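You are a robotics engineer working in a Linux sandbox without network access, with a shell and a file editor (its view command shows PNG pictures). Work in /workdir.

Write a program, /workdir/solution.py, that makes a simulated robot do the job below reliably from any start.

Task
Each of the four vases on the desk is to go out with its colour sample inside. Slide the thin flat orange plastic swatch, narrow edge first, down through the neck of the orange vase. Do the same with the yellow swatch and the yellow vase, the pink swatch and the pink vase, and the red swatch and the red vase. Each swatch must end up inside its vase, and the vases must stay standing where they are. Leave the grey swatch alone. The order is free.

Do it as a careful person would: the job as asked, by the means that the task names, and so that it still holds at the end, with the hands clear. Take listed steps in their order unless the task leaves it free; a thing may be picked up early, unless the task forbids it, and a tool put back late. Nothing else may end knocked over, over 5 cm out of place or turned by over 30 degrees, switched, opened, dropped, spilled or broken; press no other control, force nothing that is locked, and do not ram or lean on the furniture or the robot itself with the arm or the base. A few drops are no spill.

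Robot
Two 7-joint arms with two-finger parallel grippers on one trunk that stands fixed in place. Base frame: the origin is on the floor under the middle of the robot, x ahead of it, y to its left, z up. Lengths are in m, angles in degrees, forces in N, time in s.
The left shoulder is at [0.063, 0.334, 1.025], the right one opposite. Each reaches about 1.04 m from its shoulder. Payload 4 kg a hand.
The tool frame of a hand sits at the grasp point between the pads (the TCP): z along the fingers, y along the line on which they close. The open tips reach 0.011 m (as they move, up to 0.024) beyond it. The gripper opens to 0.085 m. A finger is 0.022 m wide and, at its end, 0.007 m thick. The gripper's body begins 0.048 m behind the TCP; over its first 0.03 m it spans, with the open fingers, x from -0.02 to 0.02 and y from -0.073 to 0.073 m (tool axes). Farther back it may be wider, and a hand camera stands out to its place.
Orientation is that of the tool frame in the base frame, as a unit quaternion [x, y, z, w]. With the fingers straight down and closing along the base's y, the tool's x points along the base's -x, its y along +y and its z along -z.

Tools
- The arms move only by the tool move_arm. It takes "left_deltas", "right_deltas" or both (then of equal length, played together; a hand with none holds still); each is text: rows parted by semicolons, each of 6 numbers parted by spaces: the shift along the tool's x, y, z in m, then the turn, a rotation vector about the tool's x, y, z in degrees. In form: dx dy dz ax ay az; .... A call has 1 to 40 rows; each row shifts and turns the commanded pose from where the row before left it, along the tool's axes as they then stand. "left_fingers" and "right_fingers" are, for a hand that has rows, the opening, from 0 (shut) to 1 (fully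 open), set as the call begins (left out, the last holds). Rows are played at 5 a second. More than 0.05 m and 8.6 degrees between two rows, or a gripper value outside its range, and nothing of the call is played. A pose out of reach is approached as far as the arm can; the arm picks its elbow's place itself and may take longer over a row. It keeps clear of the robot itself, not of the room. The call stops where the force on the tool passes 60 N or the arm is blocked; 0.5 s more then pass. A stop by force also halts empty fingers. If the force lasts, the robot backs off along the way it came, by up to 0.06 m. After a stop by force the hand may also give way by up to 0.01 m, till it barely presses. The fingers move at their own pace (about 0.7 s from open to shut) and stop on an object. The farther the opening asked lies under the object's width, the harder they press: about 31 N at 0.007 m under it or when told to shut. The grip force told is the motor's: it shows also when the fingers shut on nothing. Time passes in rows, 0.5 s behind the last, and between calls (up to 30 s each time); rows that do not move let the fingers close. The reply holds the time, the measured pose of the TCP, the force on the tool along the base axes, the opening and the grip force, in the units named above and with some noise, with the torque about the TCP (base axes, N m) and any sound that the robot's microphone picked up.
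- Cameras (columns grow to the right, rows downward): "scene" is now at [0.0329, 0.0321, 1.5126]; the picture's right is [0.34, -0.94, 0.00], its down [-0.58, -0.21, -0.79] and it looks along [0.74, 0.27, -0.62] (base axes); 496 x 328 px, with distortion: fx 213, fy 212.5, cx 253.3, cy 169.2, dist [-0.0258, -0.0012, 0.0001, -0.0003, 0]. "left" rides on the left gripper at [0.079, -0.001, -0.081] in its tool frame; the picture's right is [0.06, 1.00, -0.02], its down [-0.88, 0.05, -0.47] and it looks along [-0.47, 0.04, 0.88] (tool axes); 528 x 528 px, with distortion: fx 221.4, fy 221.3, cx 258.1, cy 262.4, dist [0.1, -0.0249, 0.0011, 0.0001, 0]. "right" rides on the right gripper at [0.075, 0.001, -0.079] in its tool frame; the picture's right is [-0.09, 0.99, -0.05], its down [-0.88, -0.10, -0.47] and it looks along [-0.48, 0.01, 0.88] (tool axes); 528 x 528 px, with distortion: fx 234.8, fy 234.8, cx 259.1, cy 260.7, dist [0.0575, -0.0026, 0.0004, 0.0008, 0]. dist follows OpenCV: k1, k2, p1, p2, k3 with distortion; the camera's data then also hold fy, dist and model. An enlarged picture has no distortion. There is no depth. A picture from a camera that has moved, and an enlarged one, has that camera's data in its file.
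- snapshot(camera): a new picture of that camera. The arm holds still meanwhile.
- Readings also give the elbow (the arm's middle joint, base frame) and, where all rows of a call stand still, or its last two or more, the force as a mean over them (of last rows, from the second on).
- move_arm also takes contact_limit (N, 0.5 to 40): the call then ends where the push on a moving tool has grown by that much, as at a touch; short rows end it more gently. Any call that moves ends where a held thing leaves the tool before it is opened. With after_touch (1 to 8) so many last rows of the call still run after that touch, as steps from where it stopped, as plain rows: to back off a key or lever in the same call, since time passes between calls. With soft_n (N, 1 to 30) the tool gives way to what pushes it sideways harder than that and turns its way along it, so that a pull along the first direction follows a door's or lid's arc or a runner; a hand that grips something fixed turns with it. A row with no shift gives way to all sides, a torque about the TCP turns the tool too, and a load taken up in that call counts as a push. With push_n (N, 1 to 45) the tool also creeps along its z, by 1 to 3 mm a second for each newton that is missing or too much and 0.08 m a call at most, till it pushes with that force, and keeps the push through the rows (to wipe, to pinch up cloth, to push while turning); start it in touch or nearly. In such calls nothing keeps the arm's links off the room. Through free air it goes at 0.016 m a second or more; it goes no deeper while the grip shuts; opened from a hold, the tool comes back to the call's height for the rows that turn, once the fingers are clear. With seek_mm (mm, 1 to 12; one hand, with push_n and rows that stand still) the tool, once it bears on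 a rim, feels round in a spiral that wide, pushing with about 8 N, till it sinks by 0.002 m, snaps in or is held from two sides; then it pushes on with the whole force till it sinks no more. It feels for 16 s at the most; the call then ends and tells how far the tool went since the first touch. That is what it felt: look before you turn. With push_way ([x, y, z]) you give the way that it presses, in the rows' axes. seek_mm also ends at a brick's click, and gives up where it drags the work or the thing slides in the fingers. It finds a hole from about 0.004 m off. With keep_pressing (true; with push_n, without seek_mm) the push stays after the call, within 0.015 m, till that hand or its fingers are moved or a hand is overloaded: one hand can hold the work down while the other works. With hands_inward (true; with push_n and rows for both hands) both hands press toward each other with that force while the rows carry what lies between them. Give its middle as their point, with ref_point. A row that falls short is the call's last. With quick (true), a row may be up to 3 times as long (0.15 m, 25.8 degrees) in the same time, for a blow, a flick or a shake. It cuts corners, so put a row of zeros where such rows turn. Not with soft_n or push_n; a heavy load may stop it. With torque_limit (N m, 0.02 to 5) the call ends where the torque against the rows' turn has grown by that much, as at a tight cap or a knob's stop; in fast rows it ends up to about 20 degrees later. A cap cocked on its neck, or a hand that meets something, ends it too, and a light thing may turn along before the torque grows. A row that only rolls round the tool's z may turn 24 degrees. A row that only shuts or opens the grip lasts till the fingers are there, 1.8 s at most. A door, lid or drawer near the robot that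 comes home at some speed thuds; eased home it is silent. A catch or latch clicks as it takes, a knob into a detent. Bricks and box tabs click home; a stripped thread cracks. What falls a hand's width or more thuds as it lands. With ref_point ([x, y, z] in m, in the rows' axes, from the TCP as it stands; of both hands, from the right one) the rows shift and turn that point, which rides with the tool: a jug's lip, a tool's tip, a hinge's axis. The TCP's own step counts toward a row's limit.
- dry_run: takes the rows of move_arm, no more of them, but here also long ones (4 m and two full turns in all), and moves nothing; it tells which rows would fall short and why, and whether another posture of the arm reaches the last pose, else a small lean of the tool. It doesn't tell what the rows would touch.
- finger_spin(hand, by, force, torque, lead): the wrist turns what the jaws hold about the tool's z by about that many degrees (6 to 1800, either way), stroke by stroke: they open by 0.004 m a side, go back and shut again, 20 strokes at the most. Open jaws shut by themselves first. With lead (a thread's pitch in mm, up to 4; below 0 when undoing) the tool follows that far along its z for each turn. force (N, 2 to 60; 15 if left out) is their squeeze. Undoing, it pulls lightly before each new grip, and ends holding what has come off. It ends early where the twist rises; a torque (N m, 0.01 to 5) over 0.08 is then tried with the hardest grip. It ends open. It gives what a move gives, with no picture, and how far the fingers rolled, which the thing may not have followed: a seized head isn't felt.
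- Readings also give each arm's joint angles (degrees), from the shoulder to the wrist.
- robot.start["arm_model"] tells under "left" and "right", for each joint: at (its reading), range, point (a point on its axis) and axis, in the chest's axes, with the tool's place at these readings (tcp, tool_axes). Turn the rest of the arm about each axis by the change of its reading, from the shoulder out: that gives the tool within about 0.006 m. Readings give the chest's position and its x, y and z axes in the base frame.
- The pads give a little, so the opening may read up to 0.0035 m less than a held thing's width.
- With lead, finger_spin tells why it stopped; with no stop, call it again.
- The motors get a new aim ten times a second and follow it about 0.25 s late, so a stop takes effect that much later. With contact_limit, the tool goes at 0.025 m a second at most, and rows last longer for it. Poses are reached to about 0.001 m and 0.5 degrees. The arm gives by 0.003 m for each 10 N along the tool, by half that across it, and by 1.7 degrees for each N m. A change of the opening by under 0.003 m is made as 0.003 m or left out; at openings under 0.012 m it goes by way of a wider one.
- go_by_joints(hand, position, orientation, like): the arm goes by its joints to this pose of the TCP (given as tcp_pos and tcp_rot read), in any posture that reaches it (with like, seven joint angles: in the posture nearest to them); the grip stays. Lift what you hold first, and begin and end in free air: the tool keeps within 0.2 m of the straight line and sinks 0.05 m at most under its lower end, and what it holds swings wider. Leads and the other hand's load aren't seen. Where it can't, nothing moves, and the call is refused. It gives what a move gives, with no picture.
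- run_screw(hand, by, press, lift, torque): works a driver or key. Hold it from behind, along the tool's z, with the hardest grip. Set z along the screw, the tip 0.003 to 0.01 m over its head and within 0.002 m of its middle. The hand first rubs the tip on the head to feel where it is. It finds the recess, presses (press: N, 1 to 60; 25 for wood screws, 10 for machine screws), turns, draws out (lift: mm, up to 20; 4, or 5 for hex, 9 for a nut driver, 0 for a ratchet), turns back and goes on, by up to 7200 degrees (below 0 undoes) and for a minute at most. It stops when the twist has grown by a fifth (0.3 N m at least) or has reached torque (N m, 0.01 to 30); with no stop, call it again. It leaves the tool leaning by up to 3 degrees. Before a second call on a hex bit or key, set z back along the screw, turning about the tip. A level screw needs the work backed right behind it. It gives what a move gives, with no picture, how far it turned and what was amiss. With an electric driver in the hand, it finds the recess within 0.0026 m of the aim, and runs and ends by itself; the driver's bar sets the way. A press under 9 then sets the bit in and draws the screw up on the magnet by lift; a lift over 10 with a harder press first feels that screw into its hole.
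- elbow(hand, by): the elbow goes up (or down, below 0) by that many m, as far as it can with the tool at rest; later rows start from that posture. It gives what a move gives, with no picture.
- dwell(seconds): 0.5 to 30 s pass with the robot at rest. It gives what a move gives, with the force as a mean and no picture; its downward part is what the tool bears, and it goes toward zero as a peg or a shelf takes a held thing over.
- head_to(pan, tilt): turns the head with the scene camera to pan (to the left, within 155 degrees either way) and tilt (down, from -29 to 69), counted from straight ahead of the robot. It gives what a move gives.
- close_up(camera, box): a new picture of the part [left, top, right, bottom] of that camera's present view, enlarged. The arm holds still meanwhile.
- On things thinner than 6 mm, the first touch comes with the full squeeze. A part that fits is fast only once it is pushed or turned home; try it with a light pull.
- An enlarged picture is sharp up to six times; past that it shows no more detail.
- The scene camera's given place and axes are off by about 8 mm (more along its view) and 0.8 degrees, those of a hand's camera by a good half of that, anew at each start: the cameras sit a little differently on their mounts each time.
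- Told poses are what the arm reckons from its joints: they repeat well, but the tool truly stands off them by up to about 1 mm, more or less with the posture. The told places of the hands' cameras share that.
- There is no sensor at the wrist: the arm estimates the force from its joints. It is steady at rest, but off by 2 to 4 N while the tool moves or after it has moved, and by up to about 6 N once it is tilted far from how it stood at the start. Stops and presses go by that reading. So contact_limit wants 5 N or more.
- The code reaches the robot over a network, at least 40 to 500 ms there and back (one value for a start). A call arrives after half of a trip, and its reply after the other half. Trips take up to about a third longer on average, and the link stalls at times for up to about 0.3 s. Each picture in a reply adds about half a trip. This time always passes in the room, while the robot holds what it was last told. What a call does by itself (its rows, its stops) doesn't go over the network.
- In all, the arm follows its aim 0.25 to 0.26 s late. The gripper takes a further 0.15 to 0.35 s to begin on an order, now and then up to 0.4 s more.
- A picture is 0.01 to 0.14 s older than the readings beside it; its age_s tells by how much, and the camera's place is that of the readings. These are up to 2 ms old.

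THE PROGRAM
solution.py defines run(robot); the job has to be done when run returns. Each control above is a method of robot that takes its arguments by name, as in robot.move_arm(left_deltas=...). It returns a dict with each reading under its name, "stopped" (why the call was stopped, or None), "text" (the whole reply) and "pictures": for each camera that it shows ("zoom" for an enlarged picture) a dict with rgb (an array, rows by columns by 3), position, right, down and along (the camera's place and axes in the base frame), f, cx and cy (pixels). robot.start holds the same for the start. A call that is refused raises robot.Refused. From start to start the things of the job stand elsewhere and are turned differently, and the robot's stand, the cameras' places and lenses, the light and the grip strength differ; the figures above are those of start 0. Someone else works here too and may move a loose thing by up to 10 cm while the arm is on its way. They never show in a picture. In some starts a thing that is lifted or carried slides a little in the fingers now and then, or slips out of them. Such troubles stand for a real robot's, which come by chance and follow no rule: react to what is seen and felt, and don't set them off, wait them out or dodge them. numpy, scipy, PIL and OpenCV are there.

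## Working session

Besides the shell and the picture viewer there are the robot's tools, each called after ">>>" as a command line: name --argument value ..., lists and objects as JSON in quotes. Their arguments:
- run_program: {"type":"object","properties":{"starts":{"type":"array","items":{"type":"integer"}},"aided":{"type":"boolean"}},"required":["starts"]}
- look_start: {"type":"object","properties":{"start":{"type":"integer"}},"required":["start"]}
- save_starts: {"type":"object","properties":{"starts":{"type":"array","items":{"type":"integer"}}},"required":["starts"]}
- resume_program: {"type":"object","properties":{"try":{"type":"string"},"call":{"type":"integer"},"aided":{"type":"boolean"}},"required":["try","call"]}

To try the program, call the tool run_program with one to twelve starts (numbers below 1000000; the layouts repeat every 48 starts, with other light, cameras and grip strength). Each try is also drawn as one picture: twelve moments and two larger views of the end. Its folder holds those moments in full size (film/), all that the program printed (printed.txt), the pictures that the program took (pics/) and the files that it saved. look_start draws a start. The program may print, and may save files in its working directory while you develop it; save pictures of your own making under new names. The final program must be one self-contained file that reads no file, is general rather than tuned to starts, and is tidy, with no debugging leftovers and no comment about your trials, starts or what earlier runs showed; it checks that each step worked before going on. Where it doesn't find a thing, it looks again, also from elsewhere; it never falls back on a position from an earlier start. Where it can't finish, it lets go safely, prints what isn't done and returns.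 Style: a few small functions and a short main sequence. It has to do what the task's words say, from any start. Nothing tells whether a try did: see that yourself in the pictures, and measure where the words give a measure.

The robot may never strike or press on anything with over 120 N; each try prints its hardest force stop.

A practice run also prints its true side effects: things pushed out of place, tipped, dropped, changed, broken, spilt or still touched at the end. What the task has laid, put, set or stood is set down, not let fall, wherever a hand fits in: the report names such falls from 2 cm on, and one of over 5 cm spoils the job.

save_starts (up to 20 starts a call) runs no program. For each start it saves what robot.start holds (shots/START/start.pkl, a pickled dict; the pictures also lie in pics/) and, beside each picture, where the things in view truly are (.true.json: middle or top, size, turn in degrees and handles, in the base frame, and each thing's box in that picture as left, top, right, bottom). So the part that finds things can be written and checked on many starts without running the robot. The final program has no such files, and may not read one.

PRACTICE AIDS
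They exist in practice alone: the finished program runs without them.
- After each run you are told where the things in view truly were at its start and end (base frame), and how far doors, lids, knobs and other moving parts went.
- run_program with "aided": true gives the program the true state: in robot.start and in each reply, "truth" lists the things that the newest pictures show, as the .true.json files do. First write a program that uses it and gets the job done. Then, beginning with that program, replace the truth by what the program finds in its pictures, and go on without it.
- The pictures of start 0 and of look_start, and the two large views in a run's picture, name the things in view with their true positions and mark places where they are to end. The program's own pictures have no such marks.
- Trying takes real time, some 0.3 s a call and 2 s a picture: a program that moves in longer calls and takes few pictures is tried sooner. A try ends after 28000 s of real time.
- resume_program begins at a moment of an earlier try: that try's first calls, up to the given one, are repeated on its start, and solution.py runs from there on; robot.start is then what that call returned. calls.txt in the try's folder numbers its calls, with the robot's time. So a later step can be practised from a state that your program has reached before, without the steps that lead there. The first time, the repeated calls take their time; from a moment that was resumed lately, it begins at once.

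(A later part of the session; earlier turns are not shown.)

```bash
cd /workdir && sed -n 400,800p dev/main.py
```

```text
    def look(self, *names):
        """Look with these cameras; gives the things that they show."""
        return {seen.thing for name in names for seen in self.read(self.view(name))}

    def find_vases(self, views):
        """Rough sightings of the vases, and the desk's height, from the level at which most lines of sight cross."""
        found = [((colour, "vase"), crossing) for colour in COLOURS
                 for crossing in crossings([(view, outline) for view in views for outline in view.outlines[colour]], 0.055, 0.14)
                 if crossing.error < 0.04]
        levels = np.array([crossing.middle[2] for _, crossing in found])
        level = max(levels, key=lambda z: np.exp(-((levels - z) / 0.03) ** 2).sum(), default=0)
        sightings, self.places, self.z = [], {}, level - VASE_HEIGHT / 2
        for thing, (middle, _, patches) in sorted(found, key=lambda item: item[1].error + abs(item[1].middle[2] - level)):
            if abs(middle[2] - level) < 0.04 and all(other != thing and apart(middle, there) > 0.05
                                                     for other, there in self.places.items()):
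                self.places[thing] = middle * [1, 1, 0]
                sightings += [Sighting(view, thing, self.places[thing], outline, 1) for view, outline in patches]
        return sightings

    def find_askew(self, views, colour):
        """Look for a swatch that stands on its edge or leans, by where lines of sight cross just over the desk."""
        swatch = (colour, "swatch")
        patches = [(view, outline) for view in views for outline in self.outlines(view, swatch)]
        for middle, error, pair in crossings(patches, 0.012, 0.07):
            if error < 0.01 and 0 < middle[2] - self.z < 0.05 and self.trust(swatch, middle) >= 0:
                view, outline = min(pair, key=lambda patch: apart(patch[0].origin, middle))
                self.places[swatch] = view.footprint(outline, middle[2])[0]
                self.askew.add(colour)
                return

    def adjust(self, sightings):
        """Fit the cameras' mounts, the desk's height, the scale and the places to all sightings together."""
        sightings = [seen for seen in sightings if seen.share > 0.65 and apart(seen.place, self.places[seen.thing]) < 0.025]
        things = sorted({seen.thing for seen in sightings})
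        doubt = np.r_[np.repeat([0.007, 0.012], 3), np.tile(np.repeat([0.004, 0.007], 3), 2), 0.1, 0.3,
                      np.ravel([(0.1, 0.1, 200, 0.0001 if kind == "vase" else 0.003) for _, kind in things])]
        guess = np.r_[np.zeros(18), self.z, self.scale, np.ravel([(*self.places[thing], 0) for thing in things])]

        def misfits(steps):
            values = guess + steps * doubt
            for camera, error in zip(self.cameras.values(), values[:18].reshape(3, 6)):
                camera.mount_error = error
            self.z, self.scale = values[18:20]
            shapes = {}
            for thing, (*place, raised) in zip(things, values[20:].reshape(-1, 4)):
                self.places[thing] = np.array(place)
                shapes[thing] = self.shape(thing[1], shift(raised * UP) @ self.pose(self.places[thing]))
            return np.concatenate([steps, *(seen.view.misfit(shapes[seen.thing], seen.outline[::4]) for seen in sightings)])

        steps = np.zeros(len(guess))
        for loss in ("soft_l1", "cauchy"):
            steps = least_squares(misfits, steps, loss=loss, ftol=1e-4, max_nfev=25).x
        misfits(steps)

    def measure_top(self, views):
        patches = [view.on_level(max(view.outlines["blue"], key=len), self.z) for view in views if view.outlines["blue"]]
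        self.top = np.array([place[:2] for place in self.places.values()])
        corner = self.top.max(0)
        if patches:
            self.mat = cv2.boxPoints(cv2.minAreaRect(np.vstack(patches).astype(np.float32)))
            self.top = np.vstack([self.top, self.mat])
            corner = self.mat[np.argmax(self.mat @ (-1, 1))]
        self.keep_out = corner + TALL_THINGS


# ---------------------------------------------------------------- moving

class Arm:
    """One arm: its readings, its moves, and for planning a ball-hinge-ball model of it with the elbow up."""

    def __init__(self, robot, hand):
        model = robot.start["arm_model"][hand]
        points = np.array([*model["point"], model["tcp"]])
        self.robot, self.hand, self.side = robot, hand, 1 if hand == "left" else -1
        self.shoulder = np.r_[points[0, :2], points[1, 2]] + robot.start["chest position"]
        self.upper, self.fore, self.tool = np.linalg.norm(np.diff(points[1::2], axis=0), axis=1)
        self.limits = np.array(model["range"])[:, 1]
        self.reply = robot.start
        self.home = shift([0.5, 0.35 * self.side, 1.18]) @ leaning(-18 * self.side, 45)

    def reading(self, name):
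        return np.array(self.reply[f"{self.hand}_{name}"])

    @property
    def pose(self):
        pose = shift(self.reading("tcp_pos"))
        pose[:3, :3] = Rotation.from_quat(self.reading("tcp_rot")).as_matrix()
        return pose

    def holds(self):
        return self.reading("finger_force") > 5 and self.reading("grip_width") > 0.002

    def is_wound(self):
        """Whether the shoulder's joints have drifted far from the posture of the model."""
        return abs(self.reading("joint angles")[:3]).max() > 100

    def links(self, poses):
        """Elbow and wrist for poses of the tool."""
        wrist = position(poses) - self.tool * poses[..., :3, 2]
        span = np.linalg.norm(wrist - self.shoulder, axis=-1, keepdims=True)
        ahead = (wrist - self.shoulder) / span
        cosine = np.clip((self.upper ** 2 + span ** 2 - self.fore ** 2) / (2 * self.upper * span), -1, 0.9999)
        upward = unit(UP - ahead[..., 2:] * ahead)
        return self.shoulder + self.upper * (cosine * ahead + np.sqrt(1 - cosine ** 2) * upward), wrist

    def joints(self, poses):
        elbow, wrist = self.links(poses)
        upper, fore = unit(elbow - self.shoulder), unit(wrist - elbow)
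        hinge = unit(np.cross(upper, fore))
        ahead = np.cross(hinge, UP)
        first = np.degrees(vector(np.arctan2(ahead[..., 1], ahead[..., 0]), np.arctan2((upper * ahead).sum(-1), upper[..., 2]),
                                  0, np.arccos((upper * fore).sum(-1))))
        last = euler(np.stack([np.cross(hinge, fore), hinge, fore], -2) @ poses[..., :3, :3])
        return np.concatenate([first, wrap(last + [0, 0, 180])], -1)

    def sweeps(self, goals):
        """Paths from the present pose to the goals along which all joints turn evenly."""
        angles = np.linspace(self.joints(self.pose), self.joints(goals), 13).T
        wrist = (shift(self.shoulder) @ turn("ZYZ", *angles[:3]) @ shift(self.upper * UP)
                 @ turn("Y", angles[3]) @ shift(self.fore * UP))
        return wrist @ turn("ZYZ", angles[4], angles[5], angles[6] + 180) @ shift(self.tool * UP)

    def raised(self, poses, z):
        """The poses lifted to the height z, and drawn in toward the shoulder as far as the reach demands."""
        poses = shift(vector(0, 0, np.maximum(z - position(poses)[..., 2], 0))) @ poses
        x, y, up = np.moveaxis(self.links(poses)[1] - self.shoulder, -1, 0)
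        allowed = np.sqrt(np.maximum((self.upper + self.fore - 0.02) ** 2 - up ** 2, 0))
        excess = np.maximum(1 - allowed / np.hypot(x, y), 0)
        return shift(vector(-excess * x, -excess * y, 0)) @ poses

    def unwind(self):
        """Go home by the joints, into the posture of the model."""
        like = self.joints(self.home) * [-self.side, 1, self.side, 1, self.side, 1, self.side]
        with suppress(self.robot.Refused):
            self.reply = self.robot.go_by_joints(hand=self.hand, position=position(self.home).tolist(), like=like.tolist(),
                                                 orientation=Rotation.from_matrix(self.home[:3, :3]).as_quat().tolist())

    def follow(self, *path, step=0.04, **options):
        """Go straight from pose to pose; tells whether the tool got to the last."""
        rows, tolerance = [], 0.004 + 0.02 * np.linalg.norm(position(path[-1] - self.pose))
        for start, end in zip([self.pose, *path], path):
            offset, rotation = difference(start, end)
            count = 1 + int(max(np.linalg.norm(offset) / step, np.linalg.norm(rotation) / 8))
            turned = Rotation.from_rotvec(np.outer(np.arange(count) / count, rotation), True)
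            rows += [np.r_[along, rotation] / count for along in turned.inv().apply(offset @ start[:3, :3])]
        rows = [" ".join(f"{value:.6f}" for value in row) for row in (*rows, np.zeros(6))]
        for first in range(0, len(rows), 40):
            self.reply = self.robot.move_arm(**{f"{self.hand}_deltas": "; ".join(rows[first:first + 40])}, **options)
            if self.reply["stopped"]:
                break
        return not self.reply["stopped"] and alike(self.pose, path[-1], tolerance, 2)

    def move(self, *path, **options):
        """Follow a path that has to be gone to its end, and with what is held."""
        held = self.holds()
        arrived = self.follow(*path, **options)
        if held and not self.holds():
            raise Setback("the swatch slipped out")
        if not arrived:
            raise Setback(f"the arm fell short ({self.reply['stopped'] or 'out of reach'})")

    def touch_down(self, depth):
        """Sink slowly by up to this depth; tells whether something was met."""
        self.follow(shift(-depth * UP) @ self.pose, step=0.0015, contact_limit=6)
        return bool(self.reply["stopped"])

    def set_jaws(self, opening):
        self.follow(self.pose, **{f"{self.hand}_fingers": float(min(opening / FULL_OPENING, 1))})


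# ---------------------------------------------------------------- planning

def clearance(desk, arm, poses, opening, ignore=(), held=None):
    """The least room round hand, forearm and held swatch (given in the tool frame), for each pose."""
    aloft = position(poses)[..., 2] > desk.rim_z() + 0.07  # where the jaws may be opened wide for the camera
    fingers, finger_radii = finger_balls(np.where(aloft, FULL_OPENING, opening))
    body = transform(poses, BODY_BALLS[:, :3])
    balls = [(transform(poses, fingers), finger_radii), (body, BODY_BALLS[:, 3]),
             (np.linspace(*arm.links(poses), 6, axis=-2), np.full(6, FOREARM_RADIUS))]
    if held is not None:
        spine = vector(np.linspace(-1, 1, 3) * (LENGTH - WIDTH) / 2 * desk.scale, 0, 0)
        balls.append((transform(poses @ held, spine), np.full(3, 0.6 * WIDTH * desk.scale)))
    centres, radii = np.concatenate([b[0] for b in balls], -2), np.concatenate([b[1] for b in balls])
    x, y, z = np.moveaxis(centres, -1, 0)
    gaps = [arm.side * y + 0.25, *(np.maximum(near - x, right - y) for near, right in desk.keep_out)]
    girth = desk.scale * np.interp((z - desk.z) / desk.scale, *np.transpose(VASE_RINGS[1::2]))
    for thing, place in desk.places.items():
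        if thing in ignore:
            continue
        if thing[1] == "vase":
            gaps.append(np.hypot(np.maximum(apart(centres, place) - girth, 0), np.maximum(z - desk.rim_z(), 0)))
        else:
            gaps.append(3 * desk.off_swatch(place, centres) - 2 * radii + 0.005)  # a swatch may be passed more closely
    return np.minimum((np.min(gaps, 0) - radii).min(-1), (body[..., 2] - BODY_BALLS[:, 3]).min(-1) - desk.z)


def shortfall(values, least, ample):
    """0 where the values are ample all along a path, 1 where one is the least allowed, and inf under that."""
    lack = np.maximum(ample - values.min(-1), 0) / (ample - least)
    return np.where(lack > 1, np.inf, lack ** 2)


def path_cost(desk, arm, paths, opening, ignore=(), held=None):
    """Grows as a path passes close to things, stretches the arm, straightens the wrist or nears a joint's end."""
    spare = arm.upper + arm.fore - np.linalg.norm(arm.links(paths)[1] - arm.shoulder, axis=-1)
    joints = np.unwrap(arm.joints(paths), period=360, axis=-2)
    cost = 3 * (shortfall(spare, 0.004, 0.02) + shortfall(joints[..., 5], 5, 22)
                + shortfall((arm.limits - abs(joints)).min(-1), 6, 20) + shortfall(-abs(joints).max(-1), -165, -115))
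    possible = np.isfinite(cost)
    room = clearance(desk, arm, paths[possible], np.broadcast_to(opening, cost.shape)[possible, None], ignore, held)
    cost[possible] += 12 * (shortfall(room, 0, 0.03) + shortfall(room, 0, 0.01))
    return cost


def descents(desk, arm, poses):
    """Straight paths from above the vases down to the poses."""
    return np.linspace(arm.raised(poses, desk.rim_z() + 0.08), poses, 7, axis=-3)


def on_tips(heading, tilt, opening, roll=0):
    """The leaning tool with the middle of its fingertips' lowest edge at the origin."""
    tool = leaning(heading, tilt, roll)
    x, y = np.moveaxis(np.sign(tool[..., 2, :2].round(6)), -1, 0)
    return tool @ shift(vector(x * PAD_WIDTH / 2, y * (opening / 2 + TIP_THICKNESS), -tip_reach(opening)))


def repeat_cost(desk, poses):
    return sum(3 * (np.linalg.norm((poses - tried) * [1, 1, 1, 10], axis=(-2, -1)) < 0.3) for tried in desk.tried)


def grips(desk, arm, colour, places, skews, tilts, offsets):
    """Ways to pinch a swatch with the pads' lower corners on the desk, with their costs.

    The hand leans by a tilt toward the swatch's length turned by a skew; the pads close at an offset
    (a share of the length) from the middle. At a skew of 90 degrees they close on the two ends.
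    """
    end, skew, tilt, offset = grid((0, 180), skews, tilts, offsets)
    on_edge = abs(offset) < np.interp(abs(skew), (0, 40), (0.35, 0.05))
    end, skew, tilt, offset = end[on_edge], skew[on_edge], tilt[on_edge], offset[on_edge]
    slant = np.radians(abs(skew) % 90)
    width = desk.scale * np.where(skew == 90, LENGTH, WIDTH)
    needed = width / np.cos(slant) + PAD_WIDTH * np.tan(slant)
    opening = np.minimum(needed + 0.016, FULL_OPENING)
    spot = desk.pose(places)[..., None, :, :] @ turn("Z", end) @ shift(vector(offset * LENGTH * desk.scale, 0, 0))
    spot = spot @ turn("Z", skew) @ shift(vector(-THICKNESS * np.sign(tilt), 0, 0))
    poses = spot @ on_tips(0, tilt, width)
    pads_on_mat = desk.off_mat(transform(spot, vector(0, np.outer(opening / 2 + 0.008, (-1, 1)), 0))) < 0.004
    on_mat = desk.off_mat(places[..., None, :]) < -0.004
    uneven = (pads_on_mat[..., 0] != pads_on_mat[..., 1]) & ~on_mat
    touching = shift(vector(0, 0, -closing_sink(poses, opening, width))) @ poses
    cost = (path_cost(desk, arm, descents(desk, arm, touching), opening, [(colour, "swatch")])
            + 8 * shortfall((opening - needed)[:, None], 0.003, 0.016) + 8 * uneven + repeat_cost(desk, poses)
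            + ((tilt - 30) / 25) ** 2 + abs(offset) + (10 + 20 * on_mat) * slant ** 2)
    return Grip(poses, opening, width, cost)


def end_grips(desk, arm, colour, places):
    """Grips at one end, from which the swatch can be hung upright."""
    return grips(desk, arm, colour, places, [0], np.arange(15, 56, 5), [END])


def shifting_grips(desk, arm, colour, place):
    return grips(desk, arm, colour, place, (*range(-50, 51, 10), 90), np.arange(-24, 55, 3), np.linspace(-0.32, 0.32, 5))


def best_grips(choice, count, budget=np.inf):
    return [Grip(*(field[index] for field in choice)) for index in np.argsort(choice.cost)[:count] if choice.cost[index] < budget]


def as_held(desk, colour, grip):
    """The swatch's pose in the tool frame after a grip at its end, its x pointing to the free end."""
    heading = np.degrees(np.arctan2(grip.pose[1, 0], grip.pose[0, 0]))
    return np.linalg.inv(grip.pose) @ desk.pose(np.r_[desk.places[colour, "swatch"][:2], heading])


def entries(desk, arm, colour, held):
    """Ways into the vase from all round, with their costs.

    Each begins over the vase, with the hand steep enough for its camera to see all of it, turns the
    swatch upright in front of the mouth, and lowers it till the fingers near the rim.
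    """
    from_lower_end = np.linalg.inv(held @ shift(desk.swatch_size() * [0.5, 0, 0.5]))
    fingers, radii = finger_balls(WIDTH * desk.scale)
    lowest = (transform(from_lower_end, fingers)[:, 0] + radii).max() + 0.004
    slant = min(90, 40 + np.degrees(np.arcsin(held[2, 0])))
    aside, height, pitch = np.transpose([(0.01, 0.05, slant), (0, 0.01, 90), (0, lowest / 2, 90), (0, lowest, 90)])
    mouth = shift(np.r_[desk.places[colour, "vase"][:2], desk.rim_z()]) @ turn("Z", np.arange(0, 360, 15)[:, None])
    paths = mouth @ shift(vector(aside, 0, height)) @ turn("Y", pitch) @ from_lower_end
    return paths, path_cost(desk, arm, paths, WIDTH * desk.scale + 0.012, [(colour, "vase")])


def handy_places(desk, arm, colour):
    """Free places near a swatch, off the mat's edge, where it could be gripped at its end; with their costs."""
    x, y, yaw = grid(np.arange(-0.21, 0.13, 0.03), np.arange(-0.21, 0.22, 0.03), np.arange(-50, 51, 25))
    places = vector(x, y, yaw) + desk.places[colour, "swatch"] * [1, 1, 0]
    free = ((outside(desk.top, places[:, :2]) < 0.01) & (abs(desk.off_mat(places)) > 0.55 * LENGTH * desk.scale)
            & (apart(places[:, None], desk.others((colour, "swatch"))).min(1) > 1.15 * LENGTH * desk.scale))
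    if not free.any():
        raise Setback("there is no free place to shift the swatch to")
    return places[free], end_grips(desk, arm, colour, places[free]).cost.min(-1) + 8 * np.hypot(x, y)[free]


def plan_shift(desk, arm, colour, grip, places, costs):
    """The cost and the path of the best way, low or over the vases, to take the swatch to one of the places."""
    best, bias = grid(np.argsort(costs)[:150], (-25, 25))
    start, places = desk.places[colour, "swatch"], places[best]
    held = np.linalg.inv(grip.pose) @ desk.pose(start)
    turns = wrap(places[:, 2] - start[2] - bias, 180) + bias  # about a quarter turn may go either way round
    stages = np.linspace(start, np.column_stack([places[:, :2], start[2] + turns]), 7, axis=1)
    on_desk = desk.pose(stages) @ np.linalg.inv(held)
    low = shift(0.015 * UP) @ on_desk
    up, down = descents(desk, arm, low[:, 0])[:, ::-1], descents(desk, arm, low[:, -1])
    high = np.concatenate([up, arm.raised(low[:, 2:-1:2], position(up)[0, -1, 2]), down], 1)
    landing = path_cost(desk, arm, descents(desk, arm, on_desk[:, -1]), grip.opening, [(colour, "swatch")])
    costs = costs[best] + abs(turns) / 90 + landing
    options = [zip(costs + extra + path_cost(desk, arm, paths[:, 1:], grip.width, desk.all("swatch"), held), paths)
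               for paths, extra in ((low, 0), (high, 5))]
    return min(itertools.chain(*options), key=lambda option: option[0])


def nearer_arm(arms, place):
    return min(arms, key=lambda arm: apart(arm.shoulder, place))


def insertions(desk, arms, colour):
    swatch = (colour, "swatch")
    for arm in arms:
        for grip in best_grips(end_grips(desk, arm, colour, desk.places[swatch]), 5):
            held = as_held(desk, colour, grip)
            if clearance(desk, arm, descents(desk, arm, grip.pose), grip.width, desk.all("swatch"), held).min() > -0.003:
                yield Plan(grip.cost + entries(desk, arm, colour, held)[1].min(), arm, grip, insert)


def shifts(desk, arms, colour, budget=np.inf):
    nearer, handy = nearer_arm(arms, desk.places[colour, "vase"]), None
    for arm in arms:
        for grip in best_grips(shifting_grips(desk, arm, colour, desk.places[colour, "swatch"]), 12, budget - 4):
            handy = handy or handy_places(desk, nearer, colour)
            cost = 3 + grip.cost + plan_shift(desk, arm, colour, grip, *handy)[0] / 3
            yield Plan(cost, arm, grip, partial(shift_swatch, handy_for=nearer))
            if cost < grip.cost + 4:
                break


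def plan_stroke(desk, arm, colour, stroke):
    """The best way to hold the shut fingers for a stroke; one that presses down needs the pads' edges."""
    heading, tilt, roll = grid(np.arange(-120, 121, 15), np.arange(5, 51, 5), range(0, 360, 180 if stroke.press > 0 else 45))
    tracks = shift(stroke.start + np.outer((0, 0.5, 1), stroke.way)) @ on_tips(heading, tilt, 0, roll)[:, None]
    costs = path_cost(desk, arm, tracks[:, 2:], 0, [(colour, "swatch")]) / 2 + ((tilt - 25) / 25) ** 2 + abs(wrap(roll)) / 90
    best = np.argsort(costs)[:60]
    paths = descents(desk, arm, tracks[best]).reshape(len(best), -1, 4, 4)
    costs = costs[best] + path_cost(desk, arm, paths, 0, [(colour, "swatch")]) / 2 + repeat_cost(desk, tracks[best, 0])
    grip = Grip(tracks[best[np.argmin(costs)], 0], 0, 0, costs.min())
    return Plan(stroke.doubt + grip.cost, arm, grip, partial(slide_swatch, stroke=stroke))


def nudges(desk, arms, colour):
    """Strokes just over the desk and across a swatch that stands or leans, to lay it flat."""
    pose = desk.pose(desk.places[colour, "swatch"])
    for arm, angle, aside in itertools.product(arms, (50, 90, 130, 230, 270, 310), (-0.02, 0, 0.02)):
        start, end = transform(pose @ turn("Z", angle), vector((-0.04, 0.01), aside, 0))
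        yield plan_stroke(desk, arm, colour, Stroke(start, end - start, -0.012, 100 * abs(aside) + abs(angle % 180 - 90) / 20))


def drags(desk, place):
    """Strokes on top of a swatch. It may cling to the desk more than to the fingers, on the mat above all."""
    tops = transform(desk.pose(place), desk.swatch_size() * vector([0, -0.36, -0.36, 0.36, 0.36], [0, -0.25, 0.25, -0.25, 0.25], 1))
    clinging = 12 * ((desk.off_mat(tops) < 0).any() + desk.tries_near(place)) ** 2
    for angle, distance, top in itertools.product(range(0, 360, 45), (0.03, 0.06), tops):
        way = distance * turn("Z", place[2] + angle)[:3, 0]
        yield Stroke(top, way, 0.003, clinging + 60 * apart(top, place)), place + way


def pushes(desk, place):
    """Strokes against an edge of a swatch; off the edge's middle they also turn it."""
    length, width, _ = desk.swatch_size()
    edges = [(0, 0), (180, 0), *itertools.product((90, 270), (0, -0.33, 0.33))]
    for (angle, aside), distance in itertools.product(edges, (0.018, 0.033, 0.05)):
        pose, contact = desk.pose(place) @ turn("Z", angle), vector(-(width if angle % 180 else length) / 2, aside * length, 0)
        swing = np.degrees(-contact[1] * distance / ((0.3 * length) ** 2 + contact @ contact))
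        goal = position(pose @ shift(contact + (distance, 0, 0)) @ turn("Z", swing) @ shift(-contact))
        start, end = transform(pose, contact + vector((-0.014, distance - 0.007), 0, 0))
        uneven = (desk.off_mat(place) < 0) != (desk.off_mat(start) < 0.004)
        yield Stroke(start, end - start, 0, 1 + 8 * uneven + abs(swing) / 10), np.r_[goal[:2], place[2] + swing]


def next_slides(desk, arms, colour, slide):
    """The slide, continued by each stroke that an arm can make and that drives the swatch into nothing."""
    others = position(desk.pose(desk.others((colour, "swatch"))))
    for stroke, goal in [*pushes(desk, slide.place), *(() if slide.first else drags(desk, slide.place))]:
        gaps = desk.off_swatch(np.linspace(slide.place, goal, 5), others)
        if (gaps > np.minimum(0.035 * desk.scale, gaps[0] - 0.002)).all():
            plan = min((plan_stroke(desk, arm, colour, stroke) for arm in arms), key=lambda plan: plan.cost)
            blocked = 0 < desk.off_mat(slide.place) and desk.off_mat(goal) < min(0.03, desk.off_mat(slide.place))
            if np.isfinite(plan.cost):
                yield Slide(slide.cost + 3 + plan.cost + 8 * blocked, goal, gaps[-1].min(), slide.first or plan)


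def outlook(desk, arms, colour, slide, budget):
    """What it costs to take up the swatch after a slide; where it can't be done, the less room the more."""
    after = copy.copy(desk)
```

```bash
cd /workdir && sed -n 800,1200p dev/main.py
```

```text
    after = copy.copy(desk)
    after.places = {**desk.places, (colour, "swatch"): slide.place}
    plans = [*insertions(after, arms, colour), *shifts(after, arms, colour, budget)]
    return min([max(100 - 500 * slide.room, 55), *(plan.cost for plan in plans)])


def slides(desk, arms, colour):
    """The first strokes of slides that take a swatch to where it is easier to grip."""
    place = desk.places[colour, "swatch"]
    frontier, visited, best = [Slide(2 + 2 * desk.tries_near(place), place, 0, None)], [], np.inf
    while frontier and len(visited) < 16:
        slide = frontier.pop()
        if slide.cost + 8 < best and not any(alike(desk.pose(slide.place), pose, 0.012, 15) for pose in visited):
            visited.append(desk.pose(slide.place))
            for longer in sorted(next_slides(desk, arms, colour, slide), key=lambda slide: slide.cost):
                plan = longer.first._replace(cost=longer.cost + outlook(desk, arms, colour, longer, best - longer.cost))
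                best = min(best, plan.cost)
                frontier.append(longer)
                yield plan
            frontier.sort(key=lambda slide: 500 * min(slide.room, 0.09) - slide.cost)


def make_plan(desk, arms, colour):
    """The best next thing to do with a swatch: insert it if that is easy, else make it easier."""
    plans = [Plan(np.inf, None, None, None)]
    kinds = [(nudges, 1000)] if colour in desk.askew else [(insertions, 6), (shifts, 9), (slides, 1000)]
    for options, good_enough in kinds:
        plans += options(desk, arms, colour)
        best = min(plans, key=lambda plan: plan.cost)
        if best.cost < good_enough:
            return best
    raise Setback("the swatch can't be reached where it lies")


# ---------------------------------------------------------------- steps

def travel(desk, arm, goals, costs=0, held=None):
    """Swing to the goal that costs least with the way to it, arching over what is in the way; gives its index."""
    sweeps = arm.sweeps(goals)
    arches = np.array([[0], [0.06], [0.14]])
    rise = arches[..., None] * np.sqrt(1 - np.linspace(-1, 1, sweeps.shape[1]) ** 2)
    routes = arm.raised(sweeps, position(sweeps)[..., 2] + rise)[:, :, 1:]
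    room = clearance(desk, arm, routes, arm.reading("grip_width"), held=held)
    costs = costs + 10 * arches + 12 * shortfall(room, 0, 0.045) + abs(arm.joints(goals) - arm.joints(arm.pose)).sum(-1) / 150
    if held is not None:  # should the swatch slip out, it is to land on the desk and not in a vase
        track = position(routes @ held)[..., :2]
        costs += outside(desk.top, track).max(-1).clip(0) / 0.015
        costs += sum(12 * shortfall(apart(track, desk.places[vase]), 0, 0.07) for vase in desk.all("vase"))
    if np.isinf(costs.min()):
        raise Setback("the arm has no clear way")
    arch, index = np.unravel_index(np.argmin(costs), costs.shape)
    arm.move(*routes[arch, index, :-1], goals[index])
    return index


def park(desk, *arms):
    for arm in arms:
        if not alike(arm.pose, arm.home, 0.01, 3):
            travel(desk, arm, arm.home[None])
            arm.unwind()


def views_of(desk, arm, spot):
    """Pictures of a spot on the desk by the hand's camera, from the right, the left and straight above."""
    for heading, tilt, roll, ahead in ((30, 30, -40, 0), (-30, 30, 40, 0), (0, 22, 0, 0.05)):
        tool = leaning(heading, tilt, roll)
        sight, camera = transform(tool, np.array([(-0.25, 0, 1), HAND_CAMERA]))
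        pose = shift(np.r_[spot[0] + ahead, spot[1], desk.z] + sight * 0.42 / sight[2] - camera) @ tool
        try:
            if arm.is_wound():
                park(desk, arm)
            travel(desk, arm, arm.raised(pose, 0)[None])
        except Setback:
            continue
        yield desk.view(arm.hand)


def overview(desk, arms):
    """Find the vases, and with them the desk's height, from afar; gives the views that showed them."""
    for arm in arms:
        arm.unwind()
    park(desk, *arms)
    for ahead, pan in ((0, 0), (-0.08, 10), (0.05, -10)):
        desk.robot.head_to(pan=pan, tilt=45)
        for arm in arms:
            arm.follow(shift([ahead, 0, 0]) @ arm.home)
        views = [desk.view(name) for name in desk.cameras]
        sightings = desk.find_vases(views)
        if len(desk.places) >= 3:
            desk.adjust(sightings)
            if all([desk.read(view) for view in views]):
                return views
    raise Setback("the vases were not found")


def survey(desk, arms):
    """Measure the desk and the things on it, from afar and then closely from several sides."""
    views = overview(desk, arms)
    desk.measure_top(views)
    for offset in SEARCH_OFFSETS:
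        for arm in arms:
            own = sorted(desk.places.values(), key=lambda place: -arm.side * place[1])[:len(desk.places) // 2]
            for view in views_of(desk, arm, np.mean(own, 0)[:2] + offset):
                desk.read(view)
                views.append(view)
            park(desk, arm)
        for _ in range(2):
            desk.places = {thing: place for thing, place in desk.places.items() if thing[1] == "vase"}
            desk.adjust([seen for view in views for seen in desk.read(view)])
        for colour in COLOURS:
            if (colour, "swatch") not in desk.places:
                desk.find_askew(views[3:], colour)
        if all(thing in desk.places for thing in itertools.product(COLOURS, SHAPES)):
            break
    desk.measure_top(views[1:3])
    desk.surveyed = True


def search(desk, arm, colour, spots):
    """Look for a swatch on the desk: from where the hand is, then round one spot after the other."""
    desk.sought = swatch = (colour, "swatch")
    desk.places.pop(swatch, None)
    desk.askew.discard(colour)
    desk.look("scene", arm.hand)
    views, seen = (view for spot in spots for view in views_of(desk, arm, spot)), []
    while swatch not in desk.places and (view := next(views, None)):
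        desk.read(view)
        seen.append(view)
        if swatch not in desk.places and len(seen) >= 3:
            desk.find_askew(seen, colour)
    desk.sought = None


def approach(desk, arm, colour, grip):
    """Come down over the swatch, looking again on the way; gives the grip as the last look corrects it."""
    swatch = (colour, "swatch")
    travel(desk, arm, descents(desk, arm, grip.pose)[:1])
    confirmed = colour in desk.askew or desk.tries_near(desk.places[swatch]) > 1  # these were just searched for
    for height in (0.035, 0.01):
        before = desk.places[swatch]
        confirmed |= swatch in desk.look("scene", arm.hand)
        if height < 0.02 and not confirmed:
            raise Setback("the swatch is not where it was")
        now = np.r_[desk.places[swatch][:2], before[2] + wrap(desk.places[swatch][2] - before[2], 180)]
        pose = desk.pose(now) @ np.linalg.inv(desk.pose(before)) @ grip.pose
        way = np.linspace(shift(position(arm.pose - pose)) @ pose, pose, 7)
        if not alike(pose, grip.pose, 0.012, 8) or clearance(desk, arm, way, grip.opening, [swatch]).min() < -0.002:
            raise Setback("things have moved")
        grip = grip._replace(pose=pose)
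        arm.set_jaws(grip.opening)
        arm.move(pose + (way[0] - pose) * height / position(way[0] - pose)[2], step=height / 1.5)
    return grip


def feel_for_desk(arm, grip):
    """Sink till the fingers touch, then rise so far that they will be just clear at the grip's width."""
    arm.move(shift(0.008 * UP) @ grip.pose)
    if not arm.touch_down(0.03):
        raise Setback("the desk was not felt")
    rise = closing_sink(grip.pose, arm.reading("grip_width"), grip.width) + 0.0006
    arm.move(shift((position(arm.pose - grip.pose)[2] + rise) * UP) @ grip.pose)


def pinch(arm, grip):
    arm.set_jaws(grip.width - 0.009)
    if not arm.holds():
        raise Setback("the fingers missed the swatch")


def slide_swatch(desk, arm, colour, grip, stroke):
    pressing = shift(-stroke.press * UP) @ arm.pose
    if not arm.follow(pressing, shift(stroke.way) @ pressing, step=0.005, contact_limit=18):
        raise Setback("the swatch could not be slid all the way")


def shift_swatch(desk, arm, colour, grip, handy_for):
    """Carry the swatch to just over a place where an arm can grip it at its end."""
    pinch(arm, grip)
    desk.look(arm.hand)
    cost, path = plan_shift(desk, arm, colour, grip, *handy_places(desk, handy_for, colour))
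    if np.isinf(cost):
        raise Setback("there is no way to a handy place")
    arm.move(*path, step=0.02)


def held_pose(desk, arm, view, colour, taken):
    """The held swatch's pose in the tool frame: as it was taken, but slid and turned as the hand's camera shows.

    Its shifts across and in depth only take up the camera's errors.
    """
    def moved(along, pitch, yaw, across=0, deep=0):
        return taken @ shift(pivot) @ turn("YZ", pitch, yaw) @ shift([along, across, deep] - pivot)

    tool, pivot = arm.pose, vector(END * LENGTH * desk.scale, 0, 0)
    half = arm.reading("grip_width") / 2
    pads = [transform(tool, vector(*grid((-PAD_WIDTH / 2, PAD_WIDTH / 2), (side * half, side * (half + 0.01)),
                                         (-0.03, tip_reach(2 * half))))) for side in (-1, 1)]
    outline = np.vstack([np.empty((0, 2)), *view.outlines[colour], *view.doubtful[colour]])
    foreign = pads + desk.body((colour, "vase"))
    outline = outline[(view.misfit(foreign, outline) > 5) & (view.misfit(desk.shape("swatch", tool @ taken), outline) < 30)]
    values, _, share = view.fit(lambda values: desk.shape("swatch", tool @ moved(*values)), np.zeros(5),
                                (0.005, 3, 3, 0.002, 0.002), outline)
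    return moved(*values[:3]) if share > 0.35 and abs(values).max() < 35 else taken


def line_up(desk, arm, colour, taken):
    """Bring the swatch over its vase, where the hand's camera shows both; gives the way in from there."""
    held = taken
    paths, costs = entries(desk, arm, colour, held)
    for _ in range(3):
        side = travel(desk, arm, paths[:, 0], costs, held)
        desk.look("scene")
        view = desk.view(arm.hand)
        in_sight = any(seen.thing == (colour, "vase") for seen in desk.read(view))
        held = held_pose(desk, arm, view, colour, taken)
        paths, costs = entries(desk, arm, colour, held)
        if in_sight and np.isfinite(costs[side]) and alike(arm.pose, paths[side, 0], 0.03, 20):
            return paths[side]
    raise Setback("the swatch could not be lined up with the vase")


def insert(desk, arm, colour, grip):
    """Lift the swatch, slide it down through the neck and let go."""
    vase, taken = (colour, "vase"), as_held(desk, colour, grip)
    pinch(arm, grip)
    del desk.places[colour, "swatch"]
    arm.move(descents(desk, arm, arm.pose)[0])
    for last_try in (False, False, True):
        _, over_mouth, _, in_neck = line_up(desk, arm, colour, taken)
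        target = desk.places[vase]
        arm.move(over_mouth, step=0.015)
        entered = arm.follow(in_neck, step=0.004, contact_limit=7)
        in_sight = vase in desk.look("scene", arm.hand)
        if entered and (in_sight or last_try) and apart(desk.places[vase], target) < 0.01:
            arm.set_jaws(grip.width + 0.012)
        arm.move(shift(0.02 * UP) @ over_mouth, step=0.02)
        if not arm.holds():
            return
    raise Setback("the swatch did not go into the neck")


def withdraw(desk, arm, grip):
    """Set down what is still held, from high up where it was taken, and rise clear with open fingers."""
    if arm.holds() and position(arm.pose - grip.pose)[2] > 0.04:
        down = descents(desk, arm, grip.pose)
        arm.follow(*arm.raised(arm.sweeps(down[:1])[0], desk.rim_z() + 0.15), down[0], down[-2])
    if arm.holds():
        arm.touch_down(max(position(arm.pose - grip.pose)[2] - 0.005, 0))
        arm.set_jaws(grip.width + 0.014)
    arm.follow(descents(desk, arm, arm.pose)[0])
    arm.set_jaws(FULL_OPENING)


def handle(desk, arms, colour):
    """Insert a swatch or else move it to a better place, and see whether and where it is left on the desk."""
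    _, arm, grip, action = make_plan(desk, arms, colour)
    park(desk, *(other for other in arms if other is not arm or other.is_wound()))
    desk.tried.append(grip.pose)
    inserted = False
    try:
        grip = approach(desk, arm, colour, grip)
        feel_for_desk(arm, grip)
        action(desk, arm, colour, grip)
        inserted = action is insert
    finally:
        withdraw(desk, arm, grip)
        search(desk, arm, colour, [desk.places[colour, "vase"]] if inserted else position(arm.pose)[:2] + SEARCH_OFFSETS)
    if inserted and (colour, "swatch") not in desk.places:
        desk.done.add(colour)


def work_on(desk, arms, colour):
    """Look for a swatch if it is missing, and handle it a few times at most till it is in its vase."""
    if (colour, "swatch") not in desk.places:
        park(desk, *arms)
        vase = desk.places[colour, "vase"]
        search(desk, nearer_arm(arms, vase), colour, vase[:2] + (0.12, 0) + SEARCH_OFFSETS)
    for _ in range(GRIPS_IN_A_ROW):
        if (colour, "swatch") in desk.places:
            try:
                handle(desk, arms, colour)
            except (Setback, desk.robot.Refused) as setback:
                print(f"{colour}: {setback}")


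def report(desk):
    for colour in COLOURS:
        if (colour, "swatch") in desk.places:
            print(f"Not done: the {colour} swatch is still on the desk.")
        elif colour not in desk.done:
            print(f"Not done for certain: the {colour} swatch was not let go in its vase and is nowhere in sight.")
    if len(desk.done) == len(COLOURS):
        print("All four swatches are in their vases.")


def run(robot):
    desk, arms = Desk(robot), [Arm(robot, "left"), Arm(robot, "right")]
    try:
        survey(desk, arms)
        for colour in COLOURS * ROUNDS:
            if colour not in desk.done and (colour, "vase") in desk.places:
                work_on(desk, arms, colour)
        park(desk, *arms)
    except (Setback, robot.Refused) as trouble:
        print(f"Stopped: {trouble}")
    report(desk)
```

```bash
cd /workdir && cp dev/main.py dev/main_v2h.py && awk 'length > 120 {print FILENAME":"FNR": "length": "$0}' dev/main.py; cat dev/ed.py
```

```text
dev/main.py:35: 124: TALL_THINGS = np.array([(-0.17, 0.19), (0.16, 0.01)])  # where printer and paper roll begin, from the mat's near left corner
dev/main.py:347: 131:             return np.interp(apart(place, self.places[thing]), (0.01, 0.03, 0.12, 0.2), (0.3, 0, 0, -1 if self.surveyed else -0.3))
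dev/main.py:351: 121:         """The outlines in a view that may belong to a thing; of doubtful colour, only where it is expected or sought."""
dev/main.py:373: 124:                 place, pixels, share = view.fit(lambda at: self.shape(kind, self.pose(at)), guess, (0.1, 0.1, 200), outline)
dev/main.py:407: 129:                  for crossing in crossings([(view, outline) for view in views for outline in view.outlines[colour]], 0.055, 0.14)
dev/main.py:412: 122:         for thing, (middle, _, patches) in sorted(found, key=lambda item: item[1].error + abs(item[1].middle[2] - level)):
dev/main.py:432: 124:         sightings = [seen for seen in sightings if seen.share > 0.65 and apart(seen.place, self.places[seen.thing]) < 0.025]
dev/main.py:447: 124:             return np.concatenate([steps, *(seen.view.misfit(shapes[seen.thing], seen.outline[::4]) for seen in sightings)])
dev/main.py:455: 121:         patches = [view.on_level(max(view.outlines["blue"], key=len), self.z) for view in views if view.outlines["blue"]]
dev/main.py:510: 127:         first = np.degrees(vector(np.arctan2(ahead[..., 1], ahead[..., 0]), np.arctan2((upper * ahead).sum(-1), upper[..., 2]),
dev/main.py:534: 123:             self.reply = self.robot.go_by_joints(hand=self.hand, position=position(self.home).tolist(), like=like.tolist(),
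dev/main.py:662: 121:     return grips(desk, arm, colour, place, (*range(-50, 51, 10), 90), np.arange(-24, 55, 3), np.linspace(-0.32, 0.32, 5))
dev/main.py:666: 130:     return [Grip(*(field[index] for field in choice)) for index in np.argsort(choice.cost)[:count] if choice.cost[index] < budget]
dev/main.py:729: 121:             if clearance(desk, arm, descents(desk, arm, grip.pose), grip.width, desk.all("swatch"), held).min() > -0.003:
dev/main.py:746: 125:     heading, tilt, roll = grid(np.arange(-120, 121, 15), np.arange(5, 51, 5), range(0, 360, 180 if stroke.press > 0 else 45))
dev/main.py:748: 125:     costs = path_cost(desk, arm, tracks[:, 2:], 0, [(colour, "swatch")]) / 2 + ((tilt - 25) / 25) ** 2 + abs(wrap(roll)) / 90
dev/main.py:761: 127:         yield plan_stroke(desk, arm, colour, Stroke(start, end - start, -0.012, 100 * abs(aside) + abs(angle % 180 - 90) / 20))
dev/main.py:766: 132:     tops = transform(desk.pose(place), desk.swatch_size() * vector([0, -0.36, -0.36, 0.36, 0.36], [0, -0.25, 0.25, -0.25, 0.25], 1))
dev/main.py:778: 127:         pose, contact = desk.pose(place) @ turn("Z", angle), vector(-(width if angle % 180 else length) / 2, aside * length, 0)
dev/main.py:843: 126:     costs = costs + 10 * arches + 12 * shortfall(room, 0, 0.045) + abs(arm.joints(goals) - arm.joints(arm.pose)).sum(-1) / 150
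dev/main.py:999: 124:     outline = outline[(view.misfit(foreign, outline) > 5) & (view.misfit(desk.shape("swatch", tool @ taken), outline) < 30)]
dev/main.py:1066: 121:         search(desk, arm, colour, [desk.places[colour, "vase"]] if inserted else position(arm.pose)[:2] + SEARCH_OFFSETS)
class Ed:
    def __init__(s,p='dev/main.py'): s.p=p; s.s=open(p).read()
    def __enter__(s): return s
    def __exit__(s,t,*a):
        if t is None: open(s.p,'w').write(s.s)
    def sub(s,a,b,new):
        i=s.s.index(a); j=s.s.index(b,i); s.s=s.s[:i]+new+s.s[j:]
    def rep(s,a,b):
        assert s.s.count(a)==1,(s.s.count(a),a)
        s.s=s.s.replace(a,b)
```

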